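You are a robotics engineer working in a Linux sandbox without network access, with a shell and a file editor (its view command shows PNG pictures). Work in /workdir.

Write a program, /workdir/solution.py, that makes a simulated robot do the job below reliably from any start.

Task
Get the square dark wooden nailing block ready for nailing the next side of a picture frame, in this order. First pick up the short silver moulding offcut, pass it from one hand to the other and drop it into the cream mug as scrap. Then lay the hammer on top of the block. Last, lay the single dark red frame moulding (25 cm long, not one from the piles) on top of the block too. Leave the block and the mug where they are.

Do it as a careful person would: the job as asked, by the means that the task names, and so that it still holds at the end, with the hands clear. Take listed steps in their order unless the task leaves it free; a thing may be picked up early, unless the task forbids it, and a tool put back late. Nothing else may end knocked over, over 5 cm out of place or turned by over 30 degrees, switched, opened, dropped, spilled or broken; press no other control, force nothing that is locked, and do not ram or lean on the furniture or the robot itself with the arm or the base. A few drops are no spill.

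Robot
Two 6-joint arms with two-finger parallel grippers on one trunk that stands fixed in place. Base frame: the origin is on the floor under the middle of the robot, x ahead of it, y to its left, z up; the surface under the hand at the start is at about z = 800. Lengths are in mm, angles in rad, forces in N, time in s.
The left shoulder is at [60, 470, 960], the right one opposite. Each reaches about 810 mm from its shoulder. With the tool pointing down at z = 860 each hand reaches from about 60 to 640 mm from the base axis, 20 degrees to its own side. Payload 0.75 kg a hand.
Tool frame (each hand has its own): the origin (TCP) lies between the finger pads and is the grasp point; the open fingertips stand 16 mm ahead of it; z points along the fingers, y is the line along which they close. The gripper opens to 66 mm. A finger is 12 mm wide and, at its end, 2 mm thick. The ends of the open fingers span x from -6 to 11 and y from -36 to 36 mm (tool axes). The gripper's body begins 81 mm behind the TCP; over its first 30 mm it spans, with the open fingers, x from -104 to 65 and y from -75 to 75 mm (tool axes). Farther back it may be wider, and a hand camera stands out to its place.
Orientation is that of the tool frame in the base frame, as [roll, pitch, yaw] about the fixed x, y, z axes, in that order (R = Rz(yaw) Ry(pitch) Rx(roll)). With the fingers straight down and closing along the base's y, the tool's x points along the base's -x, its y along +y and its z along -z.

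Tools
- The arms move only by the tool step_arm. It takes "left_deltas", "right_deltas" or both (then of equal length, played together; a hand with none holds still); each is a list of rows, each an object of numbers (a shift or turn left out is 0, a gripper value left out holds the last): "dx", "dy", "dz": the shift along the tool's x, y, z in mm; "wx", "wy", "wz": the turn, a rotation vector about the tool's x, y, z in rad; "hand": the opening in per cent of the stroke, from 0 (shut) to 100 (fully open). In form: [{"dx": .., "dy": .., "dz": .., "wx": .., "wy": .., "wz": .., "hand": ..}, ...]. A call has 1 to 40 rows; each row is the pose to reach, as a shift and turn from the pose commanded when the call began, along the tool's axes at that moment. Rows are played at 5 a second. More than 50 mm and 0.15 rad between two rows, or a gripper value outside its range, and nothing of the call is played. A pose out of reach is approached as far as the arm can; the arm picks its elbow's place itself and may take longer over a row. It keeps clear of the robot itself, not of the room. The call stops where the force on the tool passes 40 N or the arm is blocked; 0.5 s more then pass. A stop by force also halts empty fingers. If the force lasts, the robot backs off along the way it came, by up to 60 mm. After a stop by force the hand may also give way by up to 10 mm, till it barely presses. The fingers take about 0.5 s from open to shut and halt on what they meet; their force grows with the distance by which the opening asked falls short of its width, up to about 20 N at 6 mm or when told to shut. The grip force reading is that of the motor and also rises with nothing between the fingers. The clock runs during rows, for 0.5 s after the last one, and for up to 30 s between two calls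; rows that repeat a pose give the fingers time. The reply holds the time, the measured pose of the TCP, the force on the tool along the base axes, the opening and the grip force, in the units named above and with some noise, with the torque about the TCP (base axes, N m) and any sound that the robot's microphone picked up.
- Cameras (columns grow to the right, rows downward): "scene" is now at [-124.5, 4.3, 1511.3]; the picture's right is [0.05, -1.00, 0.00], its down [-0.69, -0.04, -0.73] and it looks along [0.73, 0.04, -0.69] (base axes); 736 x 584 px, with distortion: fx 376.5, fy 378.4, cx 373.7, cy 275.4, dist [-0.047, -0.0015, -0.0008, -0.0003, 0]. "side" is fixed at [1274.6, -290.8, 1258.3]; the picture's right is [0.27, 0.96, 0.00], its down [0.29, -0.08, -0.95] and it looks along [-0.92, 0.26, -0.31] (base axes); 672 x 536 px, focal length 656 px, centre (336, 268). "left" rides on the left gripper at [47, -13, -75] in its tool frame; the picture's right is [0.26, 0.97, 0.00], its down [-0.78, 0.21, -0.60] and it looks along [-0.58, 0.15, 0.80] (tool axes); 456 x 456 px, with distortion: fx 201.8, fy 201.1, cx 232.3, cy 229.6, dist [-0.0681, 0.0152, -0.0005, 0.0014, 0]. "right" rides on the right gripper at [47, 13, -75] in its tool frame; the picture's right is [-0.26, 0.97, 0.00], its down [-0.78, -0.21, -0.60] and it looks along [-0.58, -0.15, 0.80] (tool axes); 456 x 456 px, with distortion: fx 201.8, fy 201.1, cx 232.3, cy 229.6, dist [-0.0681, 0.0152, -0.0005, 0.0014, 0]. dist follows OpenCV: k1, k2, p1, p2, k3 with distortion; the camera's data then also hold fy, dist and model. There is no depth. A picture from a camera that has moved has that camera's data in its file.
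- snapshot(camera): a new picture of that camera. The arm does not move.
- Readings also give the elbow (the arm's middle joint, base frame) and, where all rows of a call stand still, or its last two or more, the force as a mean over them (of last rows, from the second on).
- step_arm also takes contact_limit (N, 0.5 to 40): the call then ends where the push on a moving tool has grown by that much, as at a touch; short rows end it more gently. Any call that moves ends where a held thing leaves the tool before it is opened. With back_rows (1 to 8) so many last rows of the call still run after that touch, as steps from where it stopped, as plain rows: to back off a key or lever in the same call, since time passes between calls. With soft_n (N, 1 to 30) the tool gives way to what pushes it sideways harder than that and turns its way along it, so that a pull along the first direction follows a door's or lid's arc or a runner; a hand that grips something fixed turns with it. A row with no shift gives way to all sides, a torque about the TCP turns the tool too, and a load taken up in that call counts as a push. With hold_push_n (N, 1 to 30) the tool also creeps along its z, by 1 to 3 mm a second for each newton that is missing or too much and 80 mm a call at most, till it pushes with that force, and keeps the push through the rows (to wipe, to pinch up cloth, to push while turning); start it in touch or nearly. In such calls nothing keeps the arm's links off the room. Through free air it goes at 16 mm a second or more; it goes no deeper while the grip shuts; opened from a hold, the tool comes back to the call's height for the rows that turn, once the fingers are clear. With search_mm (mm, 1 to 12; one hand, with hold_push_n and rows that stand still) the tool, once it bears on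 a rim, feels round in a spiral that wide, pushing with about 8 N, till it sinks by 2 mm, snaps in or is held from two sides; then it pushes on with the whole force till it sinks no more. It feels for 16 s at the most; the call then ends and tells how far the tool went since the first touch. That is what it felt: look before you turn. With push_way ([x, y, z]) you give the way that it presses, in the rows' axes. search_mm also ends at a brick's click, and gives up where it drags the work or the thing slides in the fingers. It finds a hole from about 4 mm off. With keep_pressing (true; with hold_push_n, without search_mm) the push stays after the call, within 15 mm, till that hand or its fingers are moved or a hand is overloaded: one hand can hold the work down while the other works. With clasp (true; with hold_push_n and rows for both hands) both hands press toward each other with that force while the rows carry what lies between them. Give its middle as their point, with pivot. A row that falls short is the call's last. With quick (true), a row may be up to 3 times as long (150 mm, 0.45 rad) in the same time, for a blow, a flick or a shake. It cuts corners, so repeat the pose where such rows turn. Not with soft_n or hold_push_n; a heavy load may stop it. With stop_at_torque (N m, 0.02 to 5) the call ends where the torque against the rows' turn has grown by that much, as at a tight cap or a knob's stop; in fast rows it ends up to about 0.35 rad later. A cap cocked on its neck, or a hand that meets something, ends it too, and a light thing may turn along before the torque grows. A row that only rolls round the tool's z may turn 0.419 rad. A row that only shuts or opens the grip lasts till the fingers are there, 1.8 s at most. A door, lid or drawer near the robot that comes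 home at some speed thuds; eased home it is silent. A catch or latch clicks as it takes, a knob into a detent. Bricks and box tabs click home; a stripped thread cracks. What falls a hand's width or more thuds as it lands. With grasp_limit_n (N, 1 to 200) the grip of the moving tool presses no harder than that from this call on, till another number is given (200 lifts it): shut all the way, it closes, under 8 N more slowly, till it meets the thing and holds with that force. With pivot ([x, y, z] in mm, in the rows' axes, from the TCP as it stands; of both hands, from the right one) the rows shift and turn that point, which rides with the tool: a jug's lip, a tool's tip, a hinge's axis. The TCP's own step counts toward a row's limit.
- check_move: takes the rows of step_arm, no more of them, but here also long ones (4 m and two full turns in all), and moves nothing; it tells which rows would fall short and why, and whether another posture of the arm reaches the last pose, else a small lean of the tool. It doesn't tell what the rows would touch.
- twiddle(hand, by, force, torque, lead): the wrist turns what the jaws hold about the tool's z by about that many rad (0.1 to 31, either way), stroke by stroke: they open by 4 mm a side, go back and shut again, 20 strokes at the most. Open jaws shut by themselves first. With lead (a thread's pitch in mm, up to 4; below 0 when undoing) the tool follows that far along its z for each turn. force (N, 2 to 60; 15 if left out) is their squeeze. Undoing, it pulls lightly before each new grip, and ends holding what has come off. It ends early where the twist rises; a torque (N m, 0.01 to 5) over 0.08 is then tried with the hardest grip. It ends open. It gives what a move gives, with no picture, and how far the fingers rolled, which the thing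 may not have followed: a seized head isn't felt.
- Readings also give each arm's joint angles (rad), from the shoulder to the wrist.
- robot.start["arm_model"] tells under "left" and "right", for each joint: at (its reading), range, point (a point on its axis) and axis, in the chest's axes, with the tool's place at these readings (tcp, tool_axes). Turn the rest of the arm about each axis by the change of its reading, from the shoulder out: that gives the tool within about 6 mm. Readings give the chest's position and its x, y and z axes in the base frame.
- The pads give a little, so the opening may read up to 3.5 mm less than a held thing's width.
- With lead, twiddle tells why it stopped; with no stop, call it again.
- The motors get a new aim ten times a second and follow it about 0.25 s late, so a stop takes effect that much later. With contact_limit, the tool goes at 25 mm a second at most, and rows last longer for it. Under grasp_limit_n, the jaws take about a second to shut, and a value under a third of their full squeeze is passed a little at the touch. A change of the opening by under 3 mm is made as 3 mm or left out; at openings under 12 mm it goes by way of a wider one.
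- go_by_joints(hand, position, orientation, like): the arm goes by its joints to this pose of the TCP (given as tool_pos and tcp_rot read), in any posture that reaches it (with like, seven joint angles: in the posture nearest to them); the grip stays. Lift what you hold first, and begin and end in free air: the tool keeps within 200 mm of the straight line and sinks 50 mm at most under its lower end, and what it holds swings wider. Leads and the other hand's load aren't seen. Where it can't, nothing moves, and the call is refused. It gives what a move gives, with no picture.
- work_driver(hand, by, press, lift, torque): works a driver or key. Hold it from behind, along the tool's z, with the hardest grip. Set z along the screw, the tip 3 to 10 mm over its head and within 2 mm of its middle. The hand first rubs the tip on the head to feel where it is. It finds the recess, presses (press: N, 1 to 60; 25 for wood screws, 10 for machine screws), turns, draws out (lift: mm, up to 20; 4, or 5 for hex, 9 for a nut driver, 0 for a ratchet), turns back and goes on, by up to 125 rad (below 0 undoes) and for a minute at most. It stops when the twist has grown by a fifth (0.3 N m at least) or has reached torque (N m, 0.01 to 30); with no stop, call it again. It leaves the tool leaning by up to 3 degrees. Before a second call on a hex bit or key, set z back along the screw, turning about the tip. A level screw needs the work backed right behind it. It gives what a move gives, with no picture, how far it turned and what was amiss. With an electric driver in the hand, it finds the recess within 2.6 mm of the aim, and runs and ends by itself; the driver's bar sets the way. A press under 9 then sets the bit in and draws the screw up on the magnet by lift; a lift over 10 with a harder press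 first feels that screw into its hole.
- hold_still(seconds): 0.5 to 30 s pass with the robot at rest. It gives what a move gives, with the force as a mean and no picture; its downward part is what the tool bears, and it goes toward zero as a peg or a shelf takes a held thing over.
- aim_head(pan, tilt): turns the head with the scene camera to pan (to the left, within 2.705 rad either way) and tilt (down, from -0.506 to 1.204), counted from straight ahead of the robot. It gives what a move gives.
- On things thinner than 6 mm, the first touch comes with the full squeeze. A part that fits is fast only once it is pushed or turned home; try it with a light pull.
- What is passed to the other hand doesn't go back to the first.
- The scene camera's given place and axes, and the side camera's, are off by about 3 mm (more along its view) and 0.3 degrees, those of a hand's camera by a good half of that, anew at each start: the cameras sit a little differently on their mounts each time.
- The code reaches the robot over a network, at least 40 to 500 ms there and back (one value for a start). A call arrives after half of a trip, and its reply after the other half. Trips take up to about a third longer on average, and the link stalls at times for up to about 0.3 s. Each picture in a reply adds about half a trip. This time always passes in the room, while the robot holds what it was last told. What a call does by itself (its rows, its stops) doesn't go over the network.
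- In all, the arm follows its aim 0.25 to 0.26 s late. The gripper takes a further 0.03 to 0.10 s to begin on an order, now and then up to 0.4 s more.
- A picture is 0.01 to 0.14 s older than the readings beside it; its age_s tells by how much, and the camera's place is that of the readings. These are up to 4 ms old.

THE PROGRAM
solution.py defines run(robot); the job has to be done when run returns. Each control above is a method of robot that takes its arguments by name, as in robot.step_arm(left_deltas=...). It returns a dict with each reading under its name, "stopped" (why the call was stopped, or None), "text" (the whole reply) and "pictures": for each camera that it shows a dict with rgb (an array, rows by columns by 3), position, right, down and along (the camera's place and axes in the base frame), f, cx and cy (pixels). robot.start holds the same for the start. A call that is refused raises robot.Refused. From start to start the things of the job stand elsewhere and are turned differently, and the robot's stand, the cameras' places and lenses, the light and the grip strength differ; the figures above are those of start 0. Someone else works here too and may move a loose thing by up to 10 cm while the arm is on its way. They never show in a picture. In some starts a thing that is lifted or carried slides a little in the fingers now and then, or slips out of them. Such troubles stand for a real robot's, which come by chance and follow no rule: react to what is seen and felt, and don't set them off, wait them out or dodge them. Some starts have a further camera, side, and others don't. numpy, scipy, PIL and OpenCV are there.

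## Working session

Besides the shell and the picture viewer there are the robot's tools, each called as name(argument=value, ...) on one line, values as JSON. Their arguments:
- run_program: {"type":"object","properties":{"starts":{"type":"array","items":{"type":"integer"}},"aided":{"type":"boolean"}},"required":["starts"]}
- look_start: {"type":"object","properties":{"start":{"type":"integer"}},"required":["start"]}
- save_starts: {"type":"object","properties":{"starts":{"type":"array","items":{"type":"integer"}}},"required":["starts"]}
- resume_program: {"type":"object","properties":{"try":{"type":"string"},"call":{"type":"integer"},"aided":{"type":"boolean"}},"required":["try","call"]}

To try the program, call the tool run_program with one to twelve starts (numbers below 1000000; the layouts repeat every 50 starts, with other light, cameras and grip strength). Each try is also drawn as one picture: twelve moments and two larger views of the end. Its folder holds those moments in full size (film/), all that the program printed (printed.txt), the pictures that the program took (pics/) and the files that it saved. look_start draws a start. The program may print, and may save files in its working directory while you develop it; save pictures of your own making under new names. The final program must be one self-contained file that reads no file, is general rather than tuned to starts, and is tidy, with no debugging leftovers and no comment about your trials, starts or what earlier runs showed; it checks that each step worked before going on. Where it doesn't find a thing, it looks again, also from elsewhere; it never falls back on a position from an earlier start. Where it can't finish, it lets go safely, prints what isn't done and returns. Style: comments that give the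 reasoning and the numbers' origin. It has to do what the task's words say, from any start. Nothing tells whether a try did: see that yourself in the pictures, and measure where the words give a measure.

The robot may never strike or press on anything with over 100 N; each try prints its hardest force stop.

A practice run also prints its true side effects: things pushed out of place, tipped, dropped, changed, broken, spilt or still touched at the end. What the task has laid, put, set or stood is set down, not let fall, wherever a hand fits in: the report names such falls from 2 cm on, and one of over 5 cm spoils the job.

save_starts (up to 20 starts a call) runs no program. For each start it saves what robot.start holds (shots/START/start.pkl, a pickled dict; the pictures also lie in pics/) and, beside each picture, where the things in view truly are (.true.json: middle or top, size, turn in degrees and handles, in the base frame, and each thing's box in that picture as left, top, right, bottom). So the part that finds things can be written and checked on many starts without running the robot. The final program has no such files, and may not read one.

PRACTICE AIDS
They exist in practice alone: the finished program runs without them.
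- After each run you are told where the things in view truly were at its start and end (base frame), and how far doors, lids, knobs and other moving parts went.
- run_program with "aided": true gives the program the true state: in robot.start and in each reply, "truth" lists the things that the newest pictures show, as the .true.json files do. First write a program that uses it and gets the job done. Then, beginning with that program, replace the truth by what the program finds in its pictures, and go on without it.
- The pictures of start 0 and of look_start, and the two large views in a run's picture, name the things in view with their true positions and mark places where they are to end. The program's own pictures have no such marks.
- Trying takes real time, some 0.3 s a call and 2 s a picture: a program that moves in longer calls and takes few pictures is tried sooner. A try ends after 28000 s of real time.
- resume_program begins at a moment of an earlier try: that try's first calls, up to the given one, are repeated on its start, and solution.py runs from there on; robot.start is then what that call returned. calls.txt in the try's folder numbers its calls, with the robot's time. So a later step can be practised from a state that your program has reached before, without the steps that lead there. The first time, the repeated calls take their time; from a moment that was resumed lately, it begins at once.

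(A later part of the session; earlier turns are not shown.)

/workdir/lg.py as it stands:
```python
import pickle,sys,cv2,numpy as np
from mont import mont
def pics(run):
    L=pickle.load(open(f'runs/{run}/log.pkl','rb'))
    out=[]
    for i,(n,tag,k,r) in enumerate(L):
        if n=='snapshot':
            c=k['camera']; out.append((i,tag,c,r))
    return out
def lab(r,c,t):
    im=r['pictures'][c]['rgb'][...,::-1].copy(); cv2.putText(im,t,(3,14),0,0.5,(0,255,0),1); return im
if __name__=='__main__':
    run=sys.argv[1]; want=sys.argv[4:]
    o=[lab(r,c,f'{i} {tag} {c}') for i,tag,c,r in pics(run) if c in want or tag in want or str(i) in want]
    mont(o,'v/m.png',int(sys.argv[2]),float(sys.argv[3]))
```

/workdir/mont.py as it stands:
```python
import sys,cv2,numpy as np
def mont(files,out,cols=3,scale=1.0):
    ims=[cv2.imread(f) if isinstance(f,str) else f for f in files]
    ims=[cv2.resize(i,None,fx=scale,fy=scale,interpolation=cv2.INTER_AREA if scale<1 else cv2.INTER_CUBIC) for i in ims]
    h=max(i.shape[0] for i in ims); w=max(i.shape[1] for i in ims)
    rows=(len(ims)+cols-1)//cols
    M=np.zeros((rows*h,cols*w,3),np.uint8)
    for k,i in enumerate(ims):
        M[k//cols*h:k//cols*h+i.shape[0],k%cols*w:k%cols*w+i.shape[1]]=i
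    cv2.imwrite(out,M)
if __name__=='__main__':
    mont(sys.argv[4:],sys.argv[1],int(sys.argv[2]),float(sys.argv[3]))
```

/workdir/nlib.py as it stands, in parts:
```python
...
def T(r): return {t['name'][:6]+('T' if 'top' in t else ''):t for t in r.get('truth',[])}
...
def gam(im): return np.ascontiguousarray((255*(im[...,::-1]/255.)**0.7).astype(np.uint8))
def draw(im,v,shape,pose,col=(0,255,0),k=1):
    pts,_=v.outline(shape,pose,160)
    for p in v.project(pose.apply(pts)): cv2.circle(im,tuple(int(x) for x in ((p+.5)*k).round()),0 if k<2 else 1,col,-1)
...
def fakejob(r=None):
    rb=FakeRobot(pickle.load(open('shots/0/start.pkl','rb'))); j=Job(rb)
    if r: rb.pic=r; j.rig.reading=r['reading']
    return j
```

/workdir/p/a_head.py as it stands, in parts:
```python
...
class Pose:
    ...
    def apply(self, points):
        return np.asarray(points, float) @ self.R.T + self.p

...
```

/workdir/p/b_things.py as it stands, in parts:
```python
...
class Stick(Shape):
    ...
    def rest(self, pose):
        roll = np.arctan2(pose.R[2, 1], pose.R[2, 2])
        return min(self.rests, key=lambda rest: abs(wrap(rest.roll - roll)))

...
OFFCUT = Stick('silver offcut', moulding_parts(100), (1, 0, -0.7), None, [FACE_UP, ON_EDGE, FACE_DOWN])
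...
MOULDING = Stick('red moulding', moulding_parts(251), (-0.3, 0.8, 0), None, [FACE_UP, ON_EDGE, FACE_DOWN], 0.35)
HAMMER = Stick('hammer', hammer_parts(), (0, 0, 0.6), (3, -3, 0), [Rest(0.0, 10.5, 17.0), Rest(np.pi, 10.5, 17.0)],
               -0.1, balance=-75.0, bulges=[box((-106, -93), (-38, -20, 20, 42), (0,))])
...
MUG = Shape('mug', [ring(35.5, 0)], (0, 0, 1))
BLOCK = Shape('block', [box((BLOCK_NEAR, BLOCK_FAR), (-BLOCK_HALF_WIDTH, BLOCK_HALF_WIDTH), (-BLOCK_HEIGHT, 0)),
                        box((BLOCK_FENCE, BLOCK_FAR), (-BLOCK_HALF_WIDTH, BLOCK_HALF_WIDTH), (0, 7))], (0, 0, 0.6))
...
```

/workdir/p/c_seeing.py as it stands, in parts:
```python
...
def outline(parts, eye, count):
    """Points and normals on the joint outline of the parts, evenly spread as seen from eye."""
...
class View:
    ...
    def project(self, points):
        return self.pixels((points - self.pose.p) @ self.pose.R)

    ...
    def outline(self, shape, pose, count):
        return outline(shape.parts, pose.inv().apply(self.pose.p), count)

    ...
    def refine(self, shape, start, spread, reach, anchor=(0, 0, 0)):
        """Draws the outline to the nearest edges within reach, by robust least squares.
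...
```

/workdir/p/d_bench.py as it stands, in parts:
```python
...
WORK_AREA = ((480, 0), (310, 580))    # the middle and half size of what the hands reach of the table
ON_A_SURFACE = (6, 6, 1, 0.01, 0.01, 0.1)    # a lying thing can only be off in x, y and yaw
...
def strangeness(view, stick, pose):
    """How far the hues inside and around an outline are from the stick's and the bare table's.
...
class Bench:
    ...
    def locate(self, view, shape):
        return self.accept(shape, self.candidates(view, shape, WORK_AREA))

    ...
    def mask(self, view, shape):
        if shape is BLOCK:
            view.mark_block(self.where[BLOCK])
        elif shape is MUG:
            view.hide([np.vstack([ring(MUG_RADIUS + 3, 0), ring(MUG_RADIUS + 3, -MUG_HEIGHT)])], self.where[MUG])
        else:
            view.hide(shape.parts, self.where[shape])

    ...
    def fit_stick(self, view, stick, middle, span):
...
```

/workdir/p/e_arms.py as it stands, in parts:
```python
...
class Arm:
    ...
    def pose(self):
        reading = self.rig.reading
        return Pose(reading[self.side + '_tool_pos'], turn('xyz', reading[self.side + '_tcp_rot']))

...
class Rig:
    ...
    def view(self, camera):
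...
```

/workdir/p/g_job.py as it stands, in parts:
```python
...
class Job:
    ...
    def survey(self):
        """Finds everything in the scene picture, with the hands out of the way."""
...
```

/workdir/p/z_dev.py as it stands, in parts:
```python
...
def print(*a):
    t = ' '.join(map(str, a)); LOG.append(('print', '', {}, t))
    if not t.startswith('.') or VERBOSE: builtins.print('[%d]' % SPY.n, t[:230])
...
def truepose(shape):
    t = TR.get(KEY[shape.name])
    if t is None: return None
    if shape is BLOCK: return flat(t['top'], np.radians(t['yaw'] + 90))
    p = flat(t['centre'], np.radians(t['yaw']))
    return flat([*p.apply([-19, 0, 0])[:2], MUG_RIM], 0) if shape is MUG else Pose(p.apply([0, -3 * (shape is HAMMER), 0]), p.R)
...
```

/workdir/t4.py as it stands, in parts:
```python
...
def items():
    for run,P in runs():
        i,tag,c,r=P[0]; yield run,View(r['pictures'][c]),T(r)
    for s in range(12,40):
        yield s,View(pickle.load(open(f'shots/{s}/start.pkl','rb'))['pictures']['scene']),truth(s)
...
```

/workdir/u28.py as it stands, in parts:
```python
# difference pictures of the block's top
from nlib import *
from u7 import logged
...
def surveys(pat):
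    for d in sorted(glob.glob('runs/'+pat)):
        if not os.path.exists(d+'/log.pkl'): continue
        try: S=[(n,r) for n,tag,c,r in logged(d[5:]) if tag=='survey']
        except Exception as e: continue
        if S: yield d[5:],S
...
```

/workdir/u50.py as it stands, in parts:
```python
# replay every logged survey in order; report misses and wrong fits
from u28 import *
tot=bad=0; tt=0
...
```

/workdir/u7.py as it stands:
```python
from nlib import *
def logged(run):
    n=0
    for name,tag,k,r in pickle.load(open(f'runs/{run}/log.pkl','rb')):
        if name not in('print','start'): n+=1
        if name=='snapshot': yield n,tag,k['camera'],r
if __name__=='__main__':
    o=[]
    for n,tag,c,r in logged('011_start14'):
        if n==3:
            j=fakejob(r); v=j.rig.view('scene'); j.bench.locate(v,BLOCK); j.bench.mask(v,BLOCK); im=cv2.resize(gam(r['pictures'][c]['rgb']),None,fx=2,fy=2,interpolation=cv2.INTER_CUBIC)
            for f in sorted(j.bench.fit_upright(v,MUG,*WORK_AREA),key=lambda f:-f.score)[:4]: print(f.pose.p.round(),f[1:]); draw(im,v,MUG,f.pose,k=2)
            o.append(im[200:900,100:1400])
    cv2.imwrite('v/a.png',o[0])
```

```bash
cd /workdir && cat p/g_job.py
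```

```text
# --------------------------------------------------------------------------------------------------- job

TRIES = 8
# The giving fingers close behind the offcut's middle, yet on its 40 mm long lip; the taking fingers come over
# the other end and keep their tips some 15 mm clear of them.
GIVER_BEHIND, TAKER_AHEAD = 13.0, 26.0


class Job:
    def __init__(self, robot):
        self.bench = Bench()
        self.rig = Rig(robot, self.bench)
        self.found = None    # what the last survey found; None once the hands have been at work since
        self.first_view = self.first_places = None    # the first scene picture, and where the things were in it
        self.empty_mug = None    # the colours of its inside
        self.passed = self.scrapped = False
        self.delivered = set()    # what a hand has let go of, on purpose, where it belongs

    # ---- looking

    def survey(self):
        """Finds everything in the scene picture, with the hands out of the way."""
        self.withdraw()
        self.rig.call('aim_head', pan=0.0, tilt=0.8)
        view, found = self.rig.view('scene'), set()
        if self.first_view:
            view.compare(self.first_view, self.first_places)
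        for shape in (BLOCK, MUG):
            if not self.bench.locate(view, shape):
                self.look_around(shape, [] if shape is BLOCK else [BLOCK])
            if shape is MUG and self.passed and self.bench.locate_across_mug(view):
                found.add(OFFCUT)
            self.bench.mask(view, shape)
        if self.first_view:
            view.compare_block(self.first_view, self.first_places[BLOCK], self.bench.where[BLOCK])
        self.scrapped = self.mug_has_changed(view) and OFFCUT not in found
        if self.scrapped:
            self.bench.where.pop(OFFCUT, None)
        for stick in (MOULDING, HAMMER) if self.scrapped or OFFCUT in found else STICKS:
            if self.bench.locate(view, stick):
                self.bench.mask(view, stick)
                found.add(stick)
        self.found = found
        if not self.first_view and len(found) == len(STICKS):
            self.first_view, self.first_places = view, dict(self.bench.where)

    def mug_has_changed(self, view):
        """The offcut and its shadow change most of what shows of the mug's inside; grain changes next to none."""
        mouth = box(steps(30, 2), steps(30, 2), (0,))
        inside = view.colours(self.bench.where[MUG].apply(mouth[np.linalg.norm(mouth, axis=1) < 30]))
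        if not self.passed:
            self.empty_mug = inside
        return np.mean(np.abs(inside - self.empty_mug).max(axis=1) > 0.12) > 0.25

    def other_views(self):
        """Views from elsewhere, each with the region to search: the head turned, then each hand from above."""
        self.rig.move({arm: arm.park.shifted((-100, 60 * arm.outward, 30)) for arm in self.rig.arms})
        for pan in (0.3, -0.3):
            self.rig.call('aim_head', pan=pan, tilt=0.9)
            yield self.rig.view('scene'), WORK_AREA
        for arm, x in product(self.rig.arms, (300, 420, 540)):
            self.rig.move({other: other.park for other in self.rig.arms} |
                          {arm: Pose([x, 250 * arm.outward, 1020], tool_axes(0))})
            yield self.rig.view(arm.side), (arm.pose.p + (40, 0, 0), (160, 280))

    def look_around(self, shape, known):
        """Looks for the shape from elsewhere, taking none of the known things for it.

        A clear fit scores about 0.9 and ends the search; a doubtful one has to beat those in all other views.
        """
        fits = []
        for view, region in self.other_views():
            for other in known:
                self.bench.mask(view, other)
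            fits += [fit for fit in self.bench.candidates(view, shape, region) if fit.score > 0.5]
            if any(fit.score > 0.8 for fit in fits):
                break
        if not self.bench.accept(shape, fits):
            raise Lost(f'the {shape.name} is nowhere to be seen')
        self.withdraw()

    def look_at_stick(self, arm, stick, pose):
        """The stick's pose as the hand's camera has it, that is, with the error of this hand's readings."""
        view, pivot, across = self.rig.view(arm.side), pose.apply(stick.balance), heading(pose.yaw + np.pi / 2)
        if not is_flat_on_table(pose):
            view.mark_block_roughly(self.bench.where[BLOCK])
        fits = []
        for rest in stick.rests:
            # The hand leans by some degrees from its reading, which shows as a slope of the stick.
            poses = [stick.rolled(pose, rest).turned(turn('z', yaw) @ spin(slope * across), pivot)
                     for yaw in steps(0.3, 0.07) for slope in steps(0.08, 0.08)]
            for found in view.search(stick, poses, box(steps(45, 5), steps(45, 5), (0,)), 4, keep=5):
                fit = view.refine(stick, found, (8, 8, 4, 0.05, 0.05, 0.1), 7, stick.balance)
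                # Long edges fit as well anywhere along their length, so the nearer of two like fits is taken.
                away = np.linalg.norm(fit.pose.apply(stick.balance) - pivot)
                fits.append(fit._replace(score=fit.score - 0.002 * away - 0.1 * (rest is not stick.rest(pose))))
        fit = best_of(fits)
        in_the_open = is_flat_on_table(pose) and self.bench.gap_to_block(pose.apply(stick.spine)).min() > 35
        if fit.seen < 0.25 or fit.quality < (0.6 if in_the_open else 0.42):    # it shows poorly against the block
            self.bench.missed.append((stick, self.bench.where[stick].p))
            raise Setback(f'the {stick.name} is not where it was seen')
        # Height and slope are better known from what it rests on than from one picture.
        shift = (fit.pose.apply(stick.balance) - pivot) * (1, 1, 0)
        return stick.rolled(pose, stick.rest(fit.pose)).turned(turn('z', fit.pose.yaw - pose.yaw), pivot).shifted(shift)

    def look_at_offer(self, giver, taker, hand, span):
        """The giving hand's pose as the taking hand sees it within span of hand, or None.

        The offcut itself is no mark to go by: end-on it is small, and it may mirror the table or the lamp.
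        """
        view, axes, shape = self.rig.view(taker.side), taker.pose.R, hand_shape(giver.width)
        view.hide([box((-60, 60), (-200, 200), (-105, -200))], hand)    # the wrist, which is not in the model
        view.hide(OFFCUT.parts, hand @ giver.held)
        # From this side a turn about the base's x hardly shows, so that one is left as read.
        tilts = box((0,), steps(0.11, 0.11), steps(0.11, 0.11))
        poses = [Pose(hand.p, spin(axes @ tilt) @ giver.pose.R) for tilt in tilts]
        fit = best_of(view.refine(shape, found, (15, 15, 15, 0.01, 0.1, 0.1), 4) for found in
                      view.search(shape, poses, box(steps(span, 3), steps(span, 3), (0,)) @ axes.T, 3))
        # Each hand is up to 2 cm from its reading; a fit that is farther off than both together is a false one.
        return fit.pose if fit.quality > 0.65 and np.linalg.norm(fit.pose.p - giver.pose.p) < 45 else None

    def look_at_load(self, arm):
        """Corrects the offcut's pose in the hand, where it can only have slid and swung."""
        view, pads = self.rig.view(arm.side), np.array([PAD_X, 0, FINGERTIP / 2])
        view.pose = arm.pose.inv() @ view.pose    # for the fit, the tool's frame is the base
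        poses = [arm.held.turned(turn('y', swing), pads) for swing in steps(0.35, 0.05)]
        fits = [view.refine(HELD_OFFCUT, found, (4, 1, 4, 0.03, 0.1, 0.03), 3, found.inv().apply(pads)) for found in
                [arm.held] + view.search(HELD_OFFCUT, poses, box(steps(12, 2), (0,), steps(12, 4)), 1.5, keep=8)]
        ends = [(-OFFCUT.half, 0, 0), (OFFCUT.half, 0, 0)]
        slides = [np.linalg.norm(fit.pose.apply(ends) - arm.held.apply(ends)) for fit in fits]
        fit = best_of(fit._replace(score=fit.score - 0.003 * slide) for fit, slide in zip(fits, slides))
        if fit.seen > 0.3 and fit.quality > 0.75:
            arm.held = fit.pose

    def look_at_mug(self, arm):
        """Notes the mug's place as the hand's camera has it; returns whether it shows."""
        view, mug = self.rig.view(arm.side), self.bench.where[MUG]
        view.hide([box((-54, 54), (-18, 18), (-12, 12))], arm.pose @ arm.held)
        fits = [view.refine(MUG, found, (8, 8, 4, 0.04, 0.04, 0.01), 5)
                for found in view.search(MUG, [mug], box(steps(130, 2.5), steps(130, 2.5), (0,)), 2, keep=4)]
        # Fingers and load may hide most of the rim. A short arc will do, but only where the mug is expected.
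        fits = [fit for fit in fits
                if fit.quality > 0.8 and fit.seen > (0.1 if np.linalg.norm(fit.pose.p - mug.p) < 25 else 0.3)]
        if fits:
            self.bench.where[MUG] = flat([*best_of(fits).pose.p[:2], MUG_RIM], 0)
        return bool(fits)

    # ---- handling

    def withdraw(self):
        """Puts back what a hand still holds, then takes both hands up and aside."""
        for arm in self.rig.arms:
            if arm.load:
                origin, arm.origin = arm.origin, None    # if the way back fails, the next try sets it down on the spot
                if origin:
                    arm.move(arm.pose.raised(80), 12)    # out of the mug, or off the block
                    self.carry(arm, Pose([*origin.p[:2], arm.pose.p[2]], origin.R))
                arm.sink(arm.pose.raised(TABLE - arm.pose.p[2]))
                self.bench.where[arm.load] = arm.pose @ arm.held
            if arm.width < 35:
                arm.release()
        low = [arm for arm in self.rig.arms if arm.pose.p[2] < MUG_RIM + 60]
        if low:    # together, as they may be close to each other
            rise = MUG_RIM + 70 - min(arm.pose.p[2] for arm in low)
            self.rig.move({arm: arm.pose.raised(rise) for arm in low}, 14)
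        self.rig.move({arm: arm.park for arm in self.rig.arms}, opening=STROKE)

    def come_down(self, arm, stick, tool_at, heights, opening):
        """Lowers the hand toward tool_at(pose), looking at each height, since the stick may be moved meanwhile.

        Returns the stick's pose as the hand sees it.
        """
        pose = self.bench.where[stick]
        arm.check_reach(tool_at(pose))
        for height in heights:
            first, above = height == heights[0], tool_at(pose).raised(height)
            arm.move(above, 25 if first else 12, opening)
            if height < 50:
                arm.settle(above)
            last, pose = pose, self.look_at_stick(arm, stick, pose)
            along, across, _ = flat(last.apply(stick.balance), last.yaw).inv().apply(pose.apply(stick.balance))
            if abs(along) > 40 or abs(across) > (30 if first else 15):    # more than the hand's error explains
                raise Setback(f'the {stick.name} has been moved')
            if stick is MOULDING:    # the hand sees only its far end, ever more aslant, so the survey is as good
                pose = pose.shifted(-(0.5 if first else 1) * along * last.R[:, 0])
        return pose

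    def pick(self, arm, stick, grip):
        self.bench.tried.append((stick, self.bench.where[stick].p, grip))
        heights = (140, 70, 35) if stick is HAMMER else (140, 65, 25, 8)    # lower, the fingers hide the hammer's head
        pose = self.come_down(arm, stick, lambda pose: grip.tool(stick, pose), heights, stick.opening)
        tool = grip.tool(stick, pose)
        arm.settle(tool.raised(8))
        # Under what leans or lies across the mug, there is nothing to touch.
        floor = tool.raised(-20 if is_level(pose) and pose.p[2] < MUG_RIM else -5)
        arm.sink(floor)
        self.bench.carried.add(stick)
        if abs(grip.roll) > 0.1:    # closing lifts the lower tip of a rolled hand, so the hand follows it down
            arm.fingers(stick.rest(pose).width + 7)
            arm.sink(floor)
        arm.fingers(0)
        rest = min([stick.rest(pose)] + stick.rests, key=lambda rest: abs(rest.width - arm.width))
        if not arm.grips(rest.width):
            raise Setback(f'the fingers did not close on the {stick.name} as planned')
        # Closing centres the stick between the pads; only along its length does the hand's true place count.
        slide = (arm.pose.p - tool.p) @ pose.R[:, 0] * pose.R[:, 0]
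        arm.take_load(stick, tool.shifted(slide).inv() @ stick.rolled(pose, rest))
        lowest = pose.apply(stick.spine)[:, 2].min() - 4
        lifted = arm.pose.raised(max(BLOCK_TOP + CARRY - lowest, 30))
        arm.move(lifted, 10)
        arm.settle(lifted)

    def hand_over(self, giver, taker):
        """Offers the offcut over the free table before the block, its free end sloping up toward the taker."""
        for sideways in (40, 0, 80):    # another try gets another background
            offer = Pose(self.bench.where[BLOCK].p + (-215, sideways * giver.outward, 65),
                         tool_axes(-giver.outward * np.pi / 2, np.radians(50)))
            giver.move(offer)
            giver.settle(offer)
            held = self.take_over(giver, taker)
            if held:
                giver.release(20)
                self.passed = True
                taker.take_load(OFFCUT, held)
                giver.move(giver.pose.backed(70), 12)
                return
            taker.release(30)
            taker.move(taker.pose.backed(110), 12)
        giver.move(Pose(offer.p, tool_axes(offer.yaw + np.pi)))
        raise Setback('the hands did not meet')

    def take_over(self, giver, taker):
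        """Brings the taker end-on over the offcut and shuts it; gives the offcut's pose in it, or None."""
        hand, offcut = giver.pose, giver.pose @ giver.held
        free_end, on_edge = -np.sign(giver.held.R[0, 0]), giver.load_width < 23
        # The taker closes crosswise to the giver. On a mitred end, its pads keep toward the long outer face.
        width = FACE_UP.width if on_edge else ON_EDGE.width
        anchor = np.array([free_end * TAKER_AHEAD, 0 if on_edge else -4, 0])
        z = -free_end * offcut.R[:, 0]
        y = unit(np.cross(z, (-1, 0, 0)))    # its camera is toward the robot, where it has room and sees the table
        axes = np.c_[np.cross(y, z), y, z]

        def tool():
            return Pose((hand @ giver.held).apply(anchor) - PAD_X * axes[:, 0], axes)

        taker.move(tool().backed(140), opening=STROKE)
        for distance, span in ((75, 36), (45, 24), (15, 12)):
            taker.move(tool().backed(distance), 12)
            taker.settle(tool().backed(distance))
            seen = self.look_at_offer(giver, taker, hand, span)
            if seen is None and distance == 45:
                return None
            hand = seen or hand
            taker.settle(tool().backed(distance))
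        taker.move(tool(), 8)
        taker.settle(tool())
        taker.fingers(0)
        turns = axes.T @ offcut.R
        return Pose((PAD_X, 0, 0) - turns @ anchor, turns) if taker.grips(width) else None

    def drop_into_mug(self, arm):
        """Hangs the offcut straight down, dips it most of the way into the mug and lets go."""
        def over_mug(yaw, height):
            lead = arm.held.R[:, 0] * np.sign(arm.held.R[2, 0])
            axes = tool_axes(yaw, np.arctan2(lead[0], lead[2]))
            # The mitre's tip goes in first, so the aim is shifted a little toward it.
            tip = arm.held.apply([0, -3, 0]) + OFFCUT.half * lead
            return Pose(self.bench.where[MUG].p + height * UP - axes @ tip, axes)

        def on_the_spot(yaw):
            return Pose([*arm.pose.p[:2], over_mug(yaw, 35).p[2]], over_mug(yaw, 35).R)

        for attempt in range(3):
            self.look_at_load(arm)    # away from the mug, against whose inside it hardly shows
            yaw = min(steps(np.pi, 0.1),
                      key=lambda yaw: posture_cost(arm, over_mug(yaw, 30)) + posture_cost(arm, on_the_spot(yaw)))
            aside = on_the_spot(yaw)
            arm.move(aside, 14)
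            arm.move(over_mug(yaw, 25 + 30 * attempt))    # from higher up, the camera sees more
            before = self.bench.where[MUG]
            if self.look_at_mug(arm):
                arm.move(over_mug(yaw, 25), 14)
                arm.settle(over_mug(yaw, 25))
                if np.linalg.norm(self.bench.where[MUG].p - before.p) > 10 and self.look_at_mug(arm):
                    arm.settle(over_mug(yaw, 25))
                arm.sink(over_mug(yaw, -65), 20)
                if arm.pose.p[2] < over_mug(yaw, -40).p[2]:    # otherwise it has met the rim
                    arm.release(16)
                    self.delivered.add(OFFCUT)
                    arm.move(arm.pose.raised(90), 12)
                    return
                arm.move(over_mug(yaw, 45), 12)
            arm.move(aside)
        raise Setback('the offcut did not go into the mug')

    def scrap_offcut(self):
        mug = self.bench.where[MUG]
        taker, giver = sorted(self.rig.arms, key=lambda arm: np.linalg.norm(arm.shoulder - mug.p))
        # It does not go back to the first hand. Picked up again at a slant, it can still be hung into the mug.
        arm, pitches = (taker, PITCHES[-3:]) if self.passed else (giver, PITCHES)
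        plan = self.plan_within_reach(
            OFFCUT, lambda: cheapest(pick_options(self.bench, arm, OFFCUT, pitches, GIVER_BEHIND)))
        self.pick(arm, OFFCUT, plan.grip)
        if not self.passed:
            self.hand_over(giver, taker)
            giver.move(giver.park, opening=STROKE)
        self.drop_into_mug(taker)

    def carry(self, arm, goal):
        """Takes the load straight to goal, or over the top if the hand or the load would come near the mug."""
        def gap(tool):
            centres, radii = arm.balls(tool, arm.width)
            spine = (tool @ arm.held).apply(arm.load.spine)
            return min((self.bench.gap_to_mug(centres) - radii).min(), self.bench.gap_to_mug(spine).min() - 9)

        if min(map(gap, arm.path(arm.pose, goal, 20))) < min(20, gap(arm.pose) - 2, gap(goal) - 2):
            detour = MUG_RIM + 35 - BLOCK_TOP - CARRY
            arm.move(arm.pose.raised(detour), 12)
            arm.move(goal.raised(detour), 18)
        arm.move(goal, 18)

    def pull_closer(self, arm, stick, hold):
        planned, drag = self.bench.where[stick], plan_drag(self.bench, arm, stick, hold)

        def tool_at(pose):
            moved = (pose.p - planned.p) * (1, 1, 0)
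            return hold.tool.turned(turn('z', pose.yaw - planned.yaw), planned.p).shifted(moved)

        tool = tool_at(self.come_down(arm, stick, tool_at, (140, 60), hold.opening))
        arm.move(tool.raised(25), 12)
        arm.settle(tool.raised(25))
        arm.sink(tool.raised(-20))
        arm.fingers(0)
        arm.move(arm.pose.shifted(drag).raised(-hold.press), 10)
        arm.fingers(hold.opening)
        arm.move(arm.pose.backed(-8).raised(70), 12)

    def plan_within_reach(self, stick, planner):
        """Plans a pick, after drawing the stick closer if it cannot be picked well where it lies."""
        for pulls_left in (2, 1, 0):
            plan = planner()
            hold = pulls_left and hold_for_pull(self.bench, plan.arm, stick, plan.grip)
            if not hold:
                return plan
            self.pull_closer(plan.arm, stick, hold)
            self.survey()
            self.found = None

    def lay_on_block(self, stick):
        _, arm, grip, release, place = self.plan_within_reach(
            stick, lambda: plan_transfer(self.bench, self.rig.arms, stick))
        self.pick(arm, stick, grip)
        self.carry(arm, release.above(stick, place))
        # The block is loose too. Partly hidden, it is less exactly found, so only a clear shift counts.
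        block, view = self.bench.where[BLOCK], self.rig.view('scene')
        view.hide(stick.parts, arm.pose @ arm.held)
        if self.bench.locate(view, BLOCK) and np.linalg.norm(self.bench.where[BLOCK].p - block.p) > 20:
            place = self.bench.where[BLOCK] @ block.inv() @ place
            self.carry(arm, release.above(stick, place))
        arm.settle(release.above(stick, place))
        tool = release.tool(stick, place)
        arm.move(tool.raised(12), 8)
        arm.sink(tool.raised(-20))
        arm.release()
        self.bench.where[stick] = place
        self.delivered.add(stick)
        arm.move(arm.pose.raised(70), 12)

    # ---- the steps, each until it holds

    def is_done(self, stick):
        if self.found is None:
            self.survey()
        if stick is OFFCUT and self.scrapped:
            return True
        if stick not in self.found:
            self.look_around(stick, [BLOCK, MUG, *self.found])
            self.found.add(stick)
        # What has only fallen onto the block is taken up again and set down.
        return stick is not OFFCUT and stick in self.delivered and self.bench.lies_on_block(stick)

    def see_through(self, stick):
        """Returns whether the stick is where it belongs."""
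        for tries_left in range(TRIES, -1, -1):
            try:
                if self.is_done(stick):
                    return True
                if tries_left:
                    self.found = None
                    self.delivered.discard(stick)
                    if stick is OFFCUT:
                        self.scrap_offcut()
                    else:
                        self.lay_on_block(stick)
            except Setback as setback:
                print(f'Setback: {setback}.')
            except Lost as lost:
                print(f'{lost}.'.capitalize())
                if stick in self.delivered:
                    print(f'The {stick.name} was let go of in its place, but no picture confirms that it is there.')
                return stick in self.delivered
        return False


def run(robot):
    job = Job(robot)
    # The hammer comes up once more, as laying the moulding must not have pushed it off.
    todo = [(OFFCUT, 'the offcut from hand to hand and into the mug'), (HAMMER, 'the hammer onto the block'),
            (MOULDING, 'the moulding onto the block'), (HAMMER, 'the last check of the hammer')]
    while todo and job.see_through(todo[0][0]):
        todo.pop(0)
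    for _ in range(2):
        try:
            job.withdraw()
            break
        except Setback as setback:
            print(f'The hands are not clear: {setback}.')
    print('Not done: ' + '; '.join(what for _, what in todo) + '.' if todo else 'Done.')
```

```bash
cd /workdir && cat u28.py && ls runs | sed 's/_start.*//' | uniq -c && ls old && sed "s#p/\[a-g\]#old/p_027/[a-g]#" nlib.py > nlib_old.py && sed 's/from nlib import/from nlib_old import/' u28.py > u28o.py && sed 's/from u28 import/from u28o import/' u50.py > u50o.py && (time python u50o.py '021_start57') 2>&1 | tail -20; python u50.py '021_start57'
```

```text
# difference pictures of the block's top
from nlib import *
from u7 import logged
import os
def surveys(pat):
    for d in sorted(glob.glob('runs/'+pat)):
        if not os.path.exists(d+'/log.pkl'): continue
        try: S=[(n,r) for n,tag,c,r in logged(d[5:]) if tag=='survey']
        except Exception as e: continue
        if S: yield d[5:],S
if __name__=='__main__':
  o=[]
  for run,S in surveys(sys.argv[1]):
    j=fakejob(S[0][1]); v0=j.rig.view('scene'); j.bench.locate(v0,BLOCK); b0=j.bench.where[BLOCK]
    for n,r in S[1:]:
        t=truepose(HAMMER,T(r))
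        if t is None or t.p[2]<835: continue
        j.rig.robot.pic=r; j.rig.reading=r['reading']; v=j.rig.view('scene'); j.bench.locate(v,BLOCK); b=j.bench.where[BLOCK]
        g=np.stack(np.meshgrid(np.arange(140,-130,-1.5),np.arange(115,-115,-1.5),[0],indexing='ij'),-1)[:,:,0].astype(float)
        A=sample(v0.log,v0.project(b0.apply(g))); B=sample(v.log,v.project(b.apply(g)))
        D=B-A
        im=np.hstack([gam(np.clip(np.exp(B)-10,0,255)),np.clip(128+300*D[...,::-1],0,255).astype(np.uint8)])
        im=np.ascontiguousarray(im); cv2.putText(im,f'{run} {n}',(3,12),0,0.4,(0,255,0),1); o.append(im); break
  mont(o,'v/m.png',5,1.0)
      1 003
      1 004
      2 005
     10 006
      2 007
      8 008
      4 009
      6 010
      8 011
      6 014
      8 015
      7 016
      9 017
      4 018
      4 019
      4 020
      3 021
      4 022
      6 023
     12 024
     12 025
     12 026
     10 027
      1 028
      1 029
      1 030
p_021
p_024
p_025
p_027
p_029
p_030
p_before_change
src
021_start57 3 silver offcut MISS [262. 330. 809.]
021_start57 29 red moulding OFF 433 -100 [508. 223. 809.]
021_start57 29 hammer MISS [ 538. -215.  810.]
021_start57 29 silver offcut MISS [262. 330. 809.]
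021_start57 79 silver offcut MISS [262. 330. 809.]
12 fits 5 bad; slowest survey 12.0

real	0m40.210s
user	0m36.620s
sys	0m4.639s
021_start57 3 silver offcut OFF 377 51 [262. 330. 809.]
021_start57 29 silver offcut OFF 377 51 [262. 330. 809.]
021_start57 47 silver offcut OFF 379 52 [262. 330. 809.]
021_start57 79 silver offcut OFF 376 52 [262. 330. 809.]
12 fits 4 bad; slowest survey 13.4
```

```bash
cd /workdir && ls runs/021_start57 runs/021_start57/pics | head -50; cat runs/021_start57/printed.txt | head -40; cat p/zz_faults.py; cat p/z_dev.py
```

```text
runs/021_start57:
calls.txt
film
film.png
log.pkl
pics
printed.txt
solution.py

runs/021_start57/pics:
000_left.json
000_left.png
000_right.json
000_right.png
000_scene.json
000_scene.png
000_side.json
000_side.png
004_scene.json
004_scene.png
007_left.json
007_left.png
009_left.json
009_left.png
012_left.json
012_left.png
014_left.json
014_left.png
022_left.json
022_left.png
025_left.json
025_left.png
038_scene.json
038_scene.png
041_left.json
041_left.png
043_left.json
043_left.png
061_scene.json
061_scene.png
064_left.json
064_left.png
066_left.json
066_left.png
070_left.json
070_left.png
072_left.json
072_left.png
080_left.json
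080_left.png
[17] FAULT side_red
[24] Setback: the red moulding slipped in the left hand.
[42] pulled red moulding (0, 4)
[80] Done.
[80] t 163.1 cpu 32

# ---------------------------------------------------------------- dev only: staged mishaps
FAULTS = set(); _run2 = run
def run(robot):
    m = next(t for t in robot.start['truth'] if t['name'] == 'mug')['centre']; table = FAULTSET
    FAULTS.update(table[min(table, key=lambda k: abs(k[0] - m[0]) + abs(k[1] - m[1]))].split(',')); _run2(robot)
def once(name):
    if name in FAULTS:
        FAULTS.discard(name); print('FAULT', name); return True
def fumble(arm):
    arm.rig.robot.step_arm(**{arm.side + '_deltas': [{'hand': 100}] * 5 + [{'hand': 0}] * 4})
_drop = Job.drop_into_mug
def drop(j, arm):
    if once('setdown'): raise Setback('staged')
    if once('offcut'): fumble(arm)
    _drop(j, arm)
Job.drop_into_mug = drop
_mug = Job.look_at_mug
def mug(j, arm):
    if once('overmug'): fumble(arm)
    if once('rim'):
        arm.move(arm.pose.shifted((-30, 25, 0))); fumble(arm)
    return _mug(j, arm)
Job.look_at_mug = mug
_carry = Job.carry
def carry(j, arm, goal):
    k = arm.load.name[:3]
    if arm.load is not OFFCUT and once('edge_' + k):
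        path = arm.path(arm.pose, goal, 60)
        stop = next(p for p in path if j.bench.depth_on_block((p @ arm.held).apply(arm.load.balance)) > -22)
        _carry(j, arm, stop); fumble(arm)
    if arm.load is MOULDING and once('side_red'):
        here = j.bench.where[BLOCK].inv() @ goal @ arm.held
        stop = j.bench.where[BLOCK] @ flat([-15, 126, 2], np.pi * (np.cos(here.yaw) < 0)) @ arm.held.inv()
        _carry(j, arm, stop.raised(30)); arm.settle(stop.raised(20)); arm.move(stop.raised(8), 8)
        arm.rig.robot.step_arm(**{arm.side + '_deltas': [{'hand': 60}] * 5 + [{'hand': 0}] * 4})
    _carry(j, arm, goal)
    if arm.load is not OFFCUT and once('block_' + k): fumble(arm)
Job.carry = carry
_locate = Bench.locate
def locate(b, view, shape, *a):
    if once('miss_' + shape.name[:3]) or once('miss2_' + shape.name[:3]) or once('miss3_' + shape.name[:3]): return False
    return _locate(b, view, shape, *a)
Bench.locate = locate
_hold = hold_for_pull
def hold_for_pull(bench, arm, stick, grip):
    global MAX_STRETCH
    if once('pull_' + stick.name[:3]):
        real = arm.stretch; calls = []
        def fake(pose):
            calls.append(1); return 700 if len(calls) == 1 else real(pose)
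        arm.stretch = fake
        try: return _hold(bench, arm, stick, grip)
        finally: del arm.stretch
    return _hold(bench, arm, stick, grip)
_done = Job.is_done
def done(j, stick):
    if stick is OFFCUT and 'skip' in FAULTS: j.survey() if j.found is None else 0; return True
    if stick is HAMMER and 'noham' in FAULTS: return True
    if stick is not OFFCUT and 'only' in FAULTS: return True
    return _done(j, stick)
Job.is_done = done

# ---------------------------------------------------------------- dev only
import pickle, time, sys, builtins
LOG = []; TR = {}
KEY = {'silver offcut': 'silver', 'red moulding': 'twenty', 'hammer': 'hammer', 'mug': 'mug', 'block': 'nailinT'}
def print(*a):
    t = ' '.join(map(str, a)); LOG.append(('print', '', {}, t))
    if not t.startswith('.') or VERBOSE: builtins.print('[%d]' % SPY.n, t[:230])
VERBOSE = False
class Spy:
    def __init__(s, robot):
        s._r = robot; s.start = robot.start; s.Refused = robot.Refused; s.n = 0; s.last = robot.start
        LOG.append(('start', '', {}, robot.start))
    def __getattr__(s, name):
        f = getattr(s._r, name)
        def g(**k):
            r = f(**k); s.n += 1
            fr = sys._getframe(1); st = []
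            while fr and len(st) < 8: st.append(fr.f_code.co_name); fr = fr.f_back
            tag = next((n for n in st if n not in ('view', 'call', 'move', 'settle', 'fingers', 'release', 'g', 'w', 'sink', 'play')), '')
            LOG.append((name, tag, k, r))
            if name == 'snapshot':
                r['reading'] = s.last
                for t in r.get('truth', []): TR[t['name'][:6] + ('T' if 'top' in t else '')] = t
            else: s.last = r
            if r['stopped'] and 'as much as was asked' not in r['text'] or 'out of reach' in r['text'] or 'thud' in r['text']:
                print('!!', tag, [l[:110] for l in r['text'].split('\n') if not l.startswith(('left_', 'right_', 'chest', 'head', 't:', 'left joints', 'right joints'))])
            return r
        return g
def truepose(shape):
    t = TR.get(KEY[shape.name])
    if t is None: return None
    if shape is BLOCK: return flat(t['top'], np.radians(t['yaw'] + 90))
    p = flat(t['centre'], np.radians(t['yaw']))
    return flat([*p.apply([-19, 0, 0])[:2], MUG_RIM], 0) if shape is MUG else Pose(p.apply([0, -3 * (shape is HAMMER), 0]), p.R)
def err(shape, pose):
    t = truepose(shape)
    if t is None or pose is None: return str(pose)
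    a = getattr(shape, 'balance', np.zeros(3))
    d = t.inv().apply(pose.apply(a)) - a
    return '%s(%.0f %.0f %.0f y%.0f r%.0f|t%s)' % (shape.name[:3], *d, np.degrees(wrap(pose.yaw - t.yaw)), np.degrees(np.arctan2(pose.R[2, 1], pose.R[2, 2])), TR[KEY[shape.name]].get('tilt'))
LASTFIT = []
_best = best_of
def best_of(fits):
    f = _best(fits); LASTFIT.append('q%.2f/%.1f' % (f.quality, f.seen)); return f
def hook(cls, name, after):
    f = getattr(cls, name)
    def w(*a, **k):
        del LASTFIT[:]
        try: r = f(*a, **k)
        except Setback: print('.' + name, 'setback', LASTFIT[-2:]); raise
        after(r, *a, **k); return r
    setattr(cls, name, w)
def inhand(tag, job, arm):
    if TR and arm.load:
        job.rig.view(arm.side); print('.' + tag, err(arm.load, arm.pose @ arm.held), 'w', arm.width)
hook(Job, 'survey', lambda r, j: print('.survey', *[err(s, j.bench.where[s]) for s in (BLOCK, MUG, *j.found)], *LASTFIT, 'mug', j.scrapped))
hook(Job, 'look_at_stick', lambda r, j, arm, s, p: print('.look', err(s, r), *LASTFIT))
hook(Job, 'look_at_offer', lambda r, j, g, t, p, sp: (print('.offer', r and np.round(t.pose.R.T @ (r.p - g.pose.p)), *LASTFIT), sp == 36 and inhand('offered', j, g)))
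hook(Job, 'look_at_mug', lambda r, j, arm: print('.mug', r, err(MUG, j.bench.where[MUG]), err(OFFCUT, arm.pose @ arm.held), *LASTFIT))
hook(Job, 'pick', lambda r, j, arm, s, g: inhand('lifted %s w%d p%.0f r%.0f' % (arm.side, g.way, *np.degrees(g[2:])), j, arm))
hook(Job, 'pull_closer', lambda r, j, a, s, h: print('pulled', s.name, h[1:]))
hook(Arm, 'sink', lambda r, a, g, *k: print('.sink', r, 'left %.0f' % (a.pose.p[2] - g.p[2]), 'xy', (a.pose.p - g.p)[:2].round(), 'Fz', a.rig.reading[a.side + '_wrist_force'][2]))
hook(Job, 'carry', lambda r, j, arm, g: inhand('carried', j, arm))
hook(Job, 'look_at_load', lambda r, j, a: print('.load', a.held.apply([50 * np.sign(a.held.R[2, 0]), 0, 0]).round(), *LASTFIT))
_run = run
def run(robot):
    global SPY
    SPY = Spy(robot); t0 = time.process_time()
    try: _run(SPY)
    finally:
        print('t', SPY.last['t'], 'cpu %.0f' % (time.process_time() - t0)); pickle.dump(LOG, open('log.pkl', 'wb'))
```

```bash
cd /workdir && ls runs | grep -E "start(7|57|107|157|207)$"; cat > u51.py <<'E'
from u28 import *
for run,S in surveys('021_start57'):
    n,r=S[0]; TR=T(r)
    for k,t in TR.items(): print(k,{a:t[a] for a in t if a in('centre','top','yaw','size','tilt')})
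    j=fakejob(r); j.withdraw=lambda:None; j.rig.call=lambda *a,**k:None
    j.survey()
    print({s.name:(p.p.round(),round(np.degrees(p.yaw))) for s,p in j.bench.where.items()}, j.bench.landmark)
    v=j.rig.view('scene'); im=cv2.resize(gam(r['pictures']['scene']['rgb']),None,fx=2,fy=2,interpolation=cv2.INTER_CUBIC)
    for s,p in j.bench.where.items(): draw(im,v,s,p,(0,255,0),2)
    cv2.imwrite('v/m.png',im)
E
python u51.py
```

```text
006_start7
011_start7
020_start57
021_start57
025_start107
silver {'centre': [262.0, 330.0, 809.0], 'size': [100.0, 30.0, 18.0], 'yaw': 77.0, 'tilt': 0}
mug {'centre': [343.0, -222.0, 847.0], 'size': [116.0, 78.0, 95.0], 'yaw': -6.0, 'tilt': 0}
hammer {'centre': [541.0, -216.0, 810.0], 'size': [234.0, 87.0, 21.0], 'yaw': -104.0, 'tilt': 0}
nailinT {'top': [522.0, 100.0, 830.0], 'size': [190.0, 220.0], 'yaw': -91.0}
twenty {'centre': [504.0, 377.0, 809.0], 'size': [251.0, 30.0, 18.0], 'yaw': 82.0, 'tilt': 0}
drill  {'centre': [520.0, -520.0, 824.0]}
charco {'centre': [294.0, -574.0, 827.0], 'size': [200.0, 150.0, 18.0], 'yaw': -92.0, 'tilt': 0}
cordle {'centre': [423.0, -560.0, 825.0], 'size': [100.0, 52.0, 144.0], 'yaw': -3.0, 'tilt': 90}
black  {'centre': [566.0, -621.0, 803.0], 'size': [225.0, 7.0, 6.0], 'yaw': -161.0, 'tilt': 0}
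rear b {'centre': [385.0, -649.0, 826.0]}
bronze {'centre': [555.0, -742.0, 919.0], 'size': [70.0, 68.0, 238.0], 'yaw': -90.0, 'tilt': 0}
{'block': (array([521.,  99., 830.]), 0), 'mug': (array([ 325., -222.,  895.]), 0), 'red moulding': (array([504., 376., 809.]), 82), 'hammer': (array([ 533., -216.,  810.]), -104), 'silver offcut': (array([600., 164., 839.]), 128)} [521.00856052  99.24662031 830.09469899]
```

View /workdir/v/m.png

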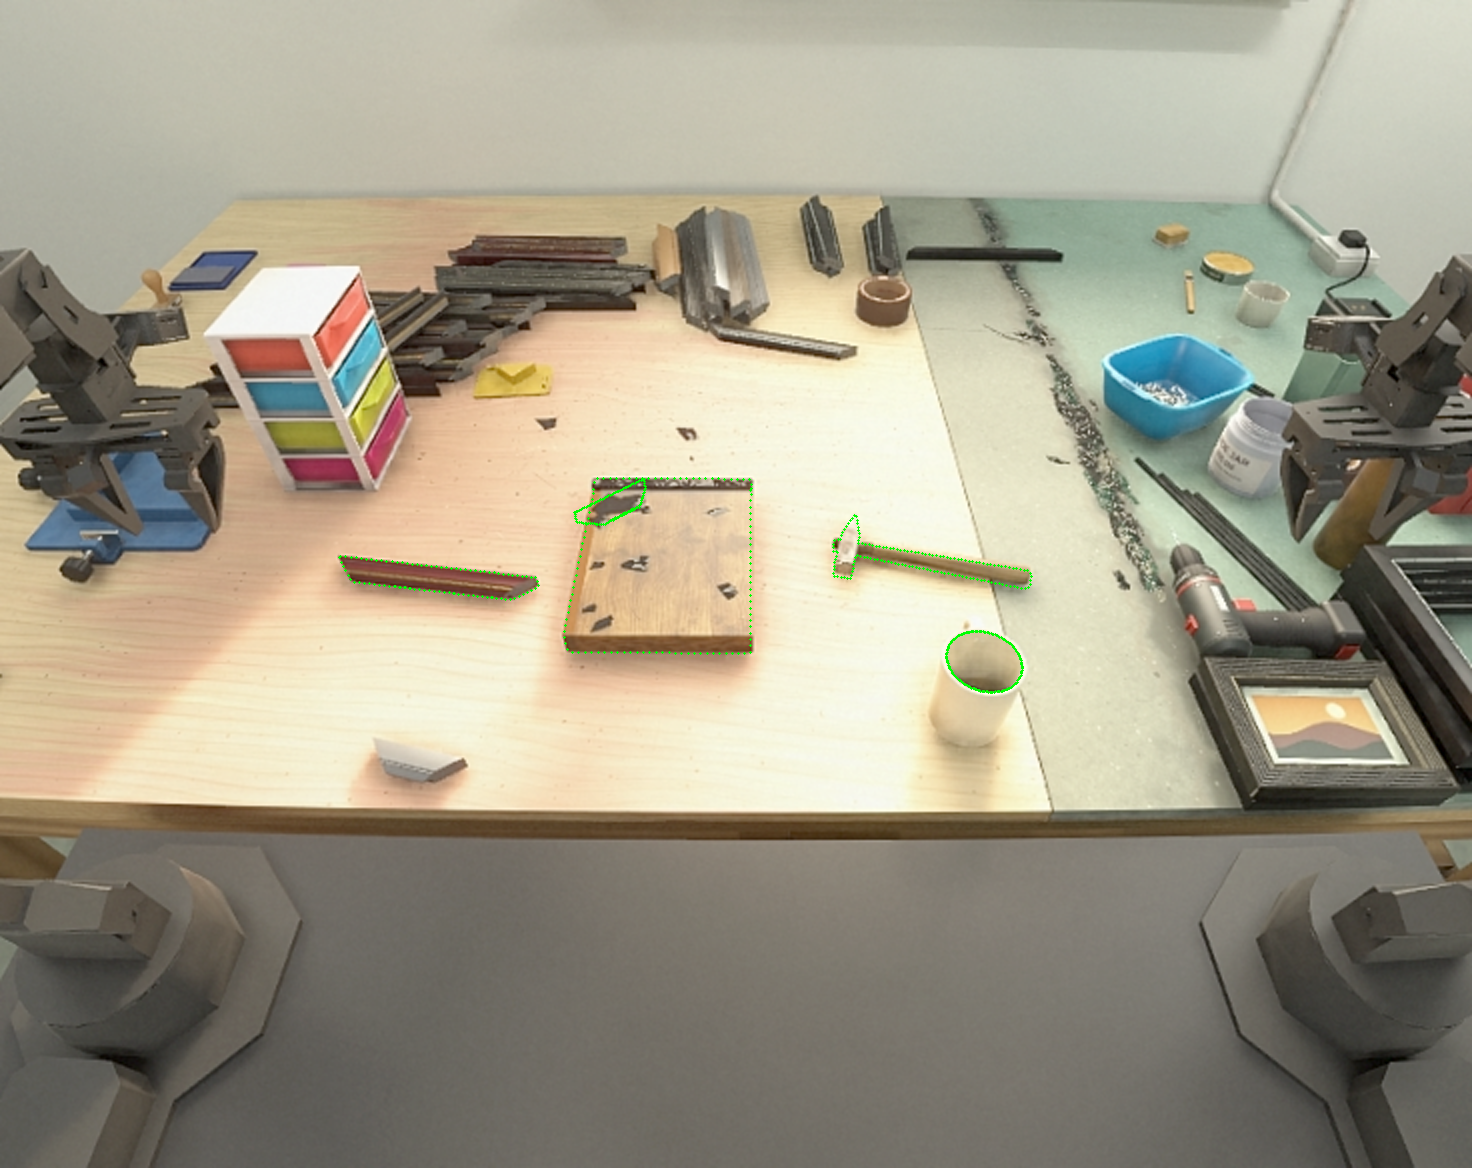

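```bash
cd /workdir && cat > u52.py <<'E'
from u28 import *
for run,S in surveys('021_start57'):
    n,r=S[0]; TR=T(r)
    j=fakejob(r); j.withdraw=lambda:None; j.rig.call=lambda *a,**k:None
    v=j.rig.view('scene'); b=j.bench
    for s in (BLOCK,MUG,MOULDING,HAMMER): b.locate(v,s); b.mask(v,s)
    fits=b.fit_stick(v,OFFCUT,*WORK_AREA)
    for f in sorted(fits,key=lambda f:-f.score)[:10]: print(f.pose.p.round(),round(np.degrees(f.pose.yaw)),OFFCUT.rest(f.pose).roll,np.round(f[1:],2),round(strangeness(v,OFFCUT,f.pose),2))
    t=truepose(OFFCUT,TR); f=v.refine(OFFCUT,t,ON_A_SURFACE,8); print('true',f.pose.p.round(),np.round(f[1:],2),strangeness(v,OFFCUT,f.pose))
    x,y=v.project(t.p).astype(int)
    rgb=r['pictures']['scene']['rgb']
    crop=lambda im: cv2.resize(im[y-25:y+25,x-40:x+40],None,fx=8,fy=8,interpolation=cv2.INTER_NEAREST)
    sh=v.log@OFFCUT.colour; sh=np.clip(128+400*(sh-np.median(sh[y-25:y+25,x-40:x+40])),0,255).astype(np.uint8)
    a=np.ascontiguousarray(crop(rgb[...,::-1])); 
    pts,_=v.outline(OFFCUT,f.pose,100)
    for p in v.project(f.pose.apply(pts)): cv2.circle(a,tuple(int(k) for k in (p+.5-(x-40,y-25))*8),1,(0,255,0),-1)
    cv2.imwrite('v/m.png',np.hstack([a,cv2.cvtColor(crop(sh),cv2.COLOR_GRAY2BGR)]))
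    print(rgb[y-14:y+14:2,x])
E
python u52.py
```

```text
[263. 330. 809.] 76 0.0 [0.8  1.   0.97] 0.25
[ 617. -470.  809.] 13 0.0 [0.74 1.   0.87] 0.31
[ 612. -476.  809.] 10 3.141592653589793 [0.63 1.   0.71] 0.28
[ 610. -472.  815.] 10 1.5707963267948966 [0.62 1.   0.69] 0.3
[ 321. -473.  809.] -2 0.0 [0.56 1.   0.58] 0.36
[ 410. -576.  815.] -75 1.5707963267948966 [0.8  1.   0.55] 0.54
[600. 164. 839.] 128 0.0 [0.91 0.5  0.55] 0.0
[ 404. -565.  809.] 102 0.0 [0.74 1.   0.53] 0.54
[ 416. -581.  809.] 53 0.0 [0.68 1.   0.53] 0.49
[ 405. -561.  815.] 94 1.5707963267948966 [0.76 1.   0.48] 0.55
true [263. 330. 809.] [0.8  1.   0.97] 0.24497148832854104
[[245 233 187]
 [242 226 178]
 [241 220 173]
 [225 207 178]
 [211 198 175]
 [200 189 168]
 [191 180 161]
 [185 176 161]
 [138 132 122]
 [110 105  97]
 [113 109 101]
 [ 98  81  68]
 [129  95  73]
 [149 108  82]]
```

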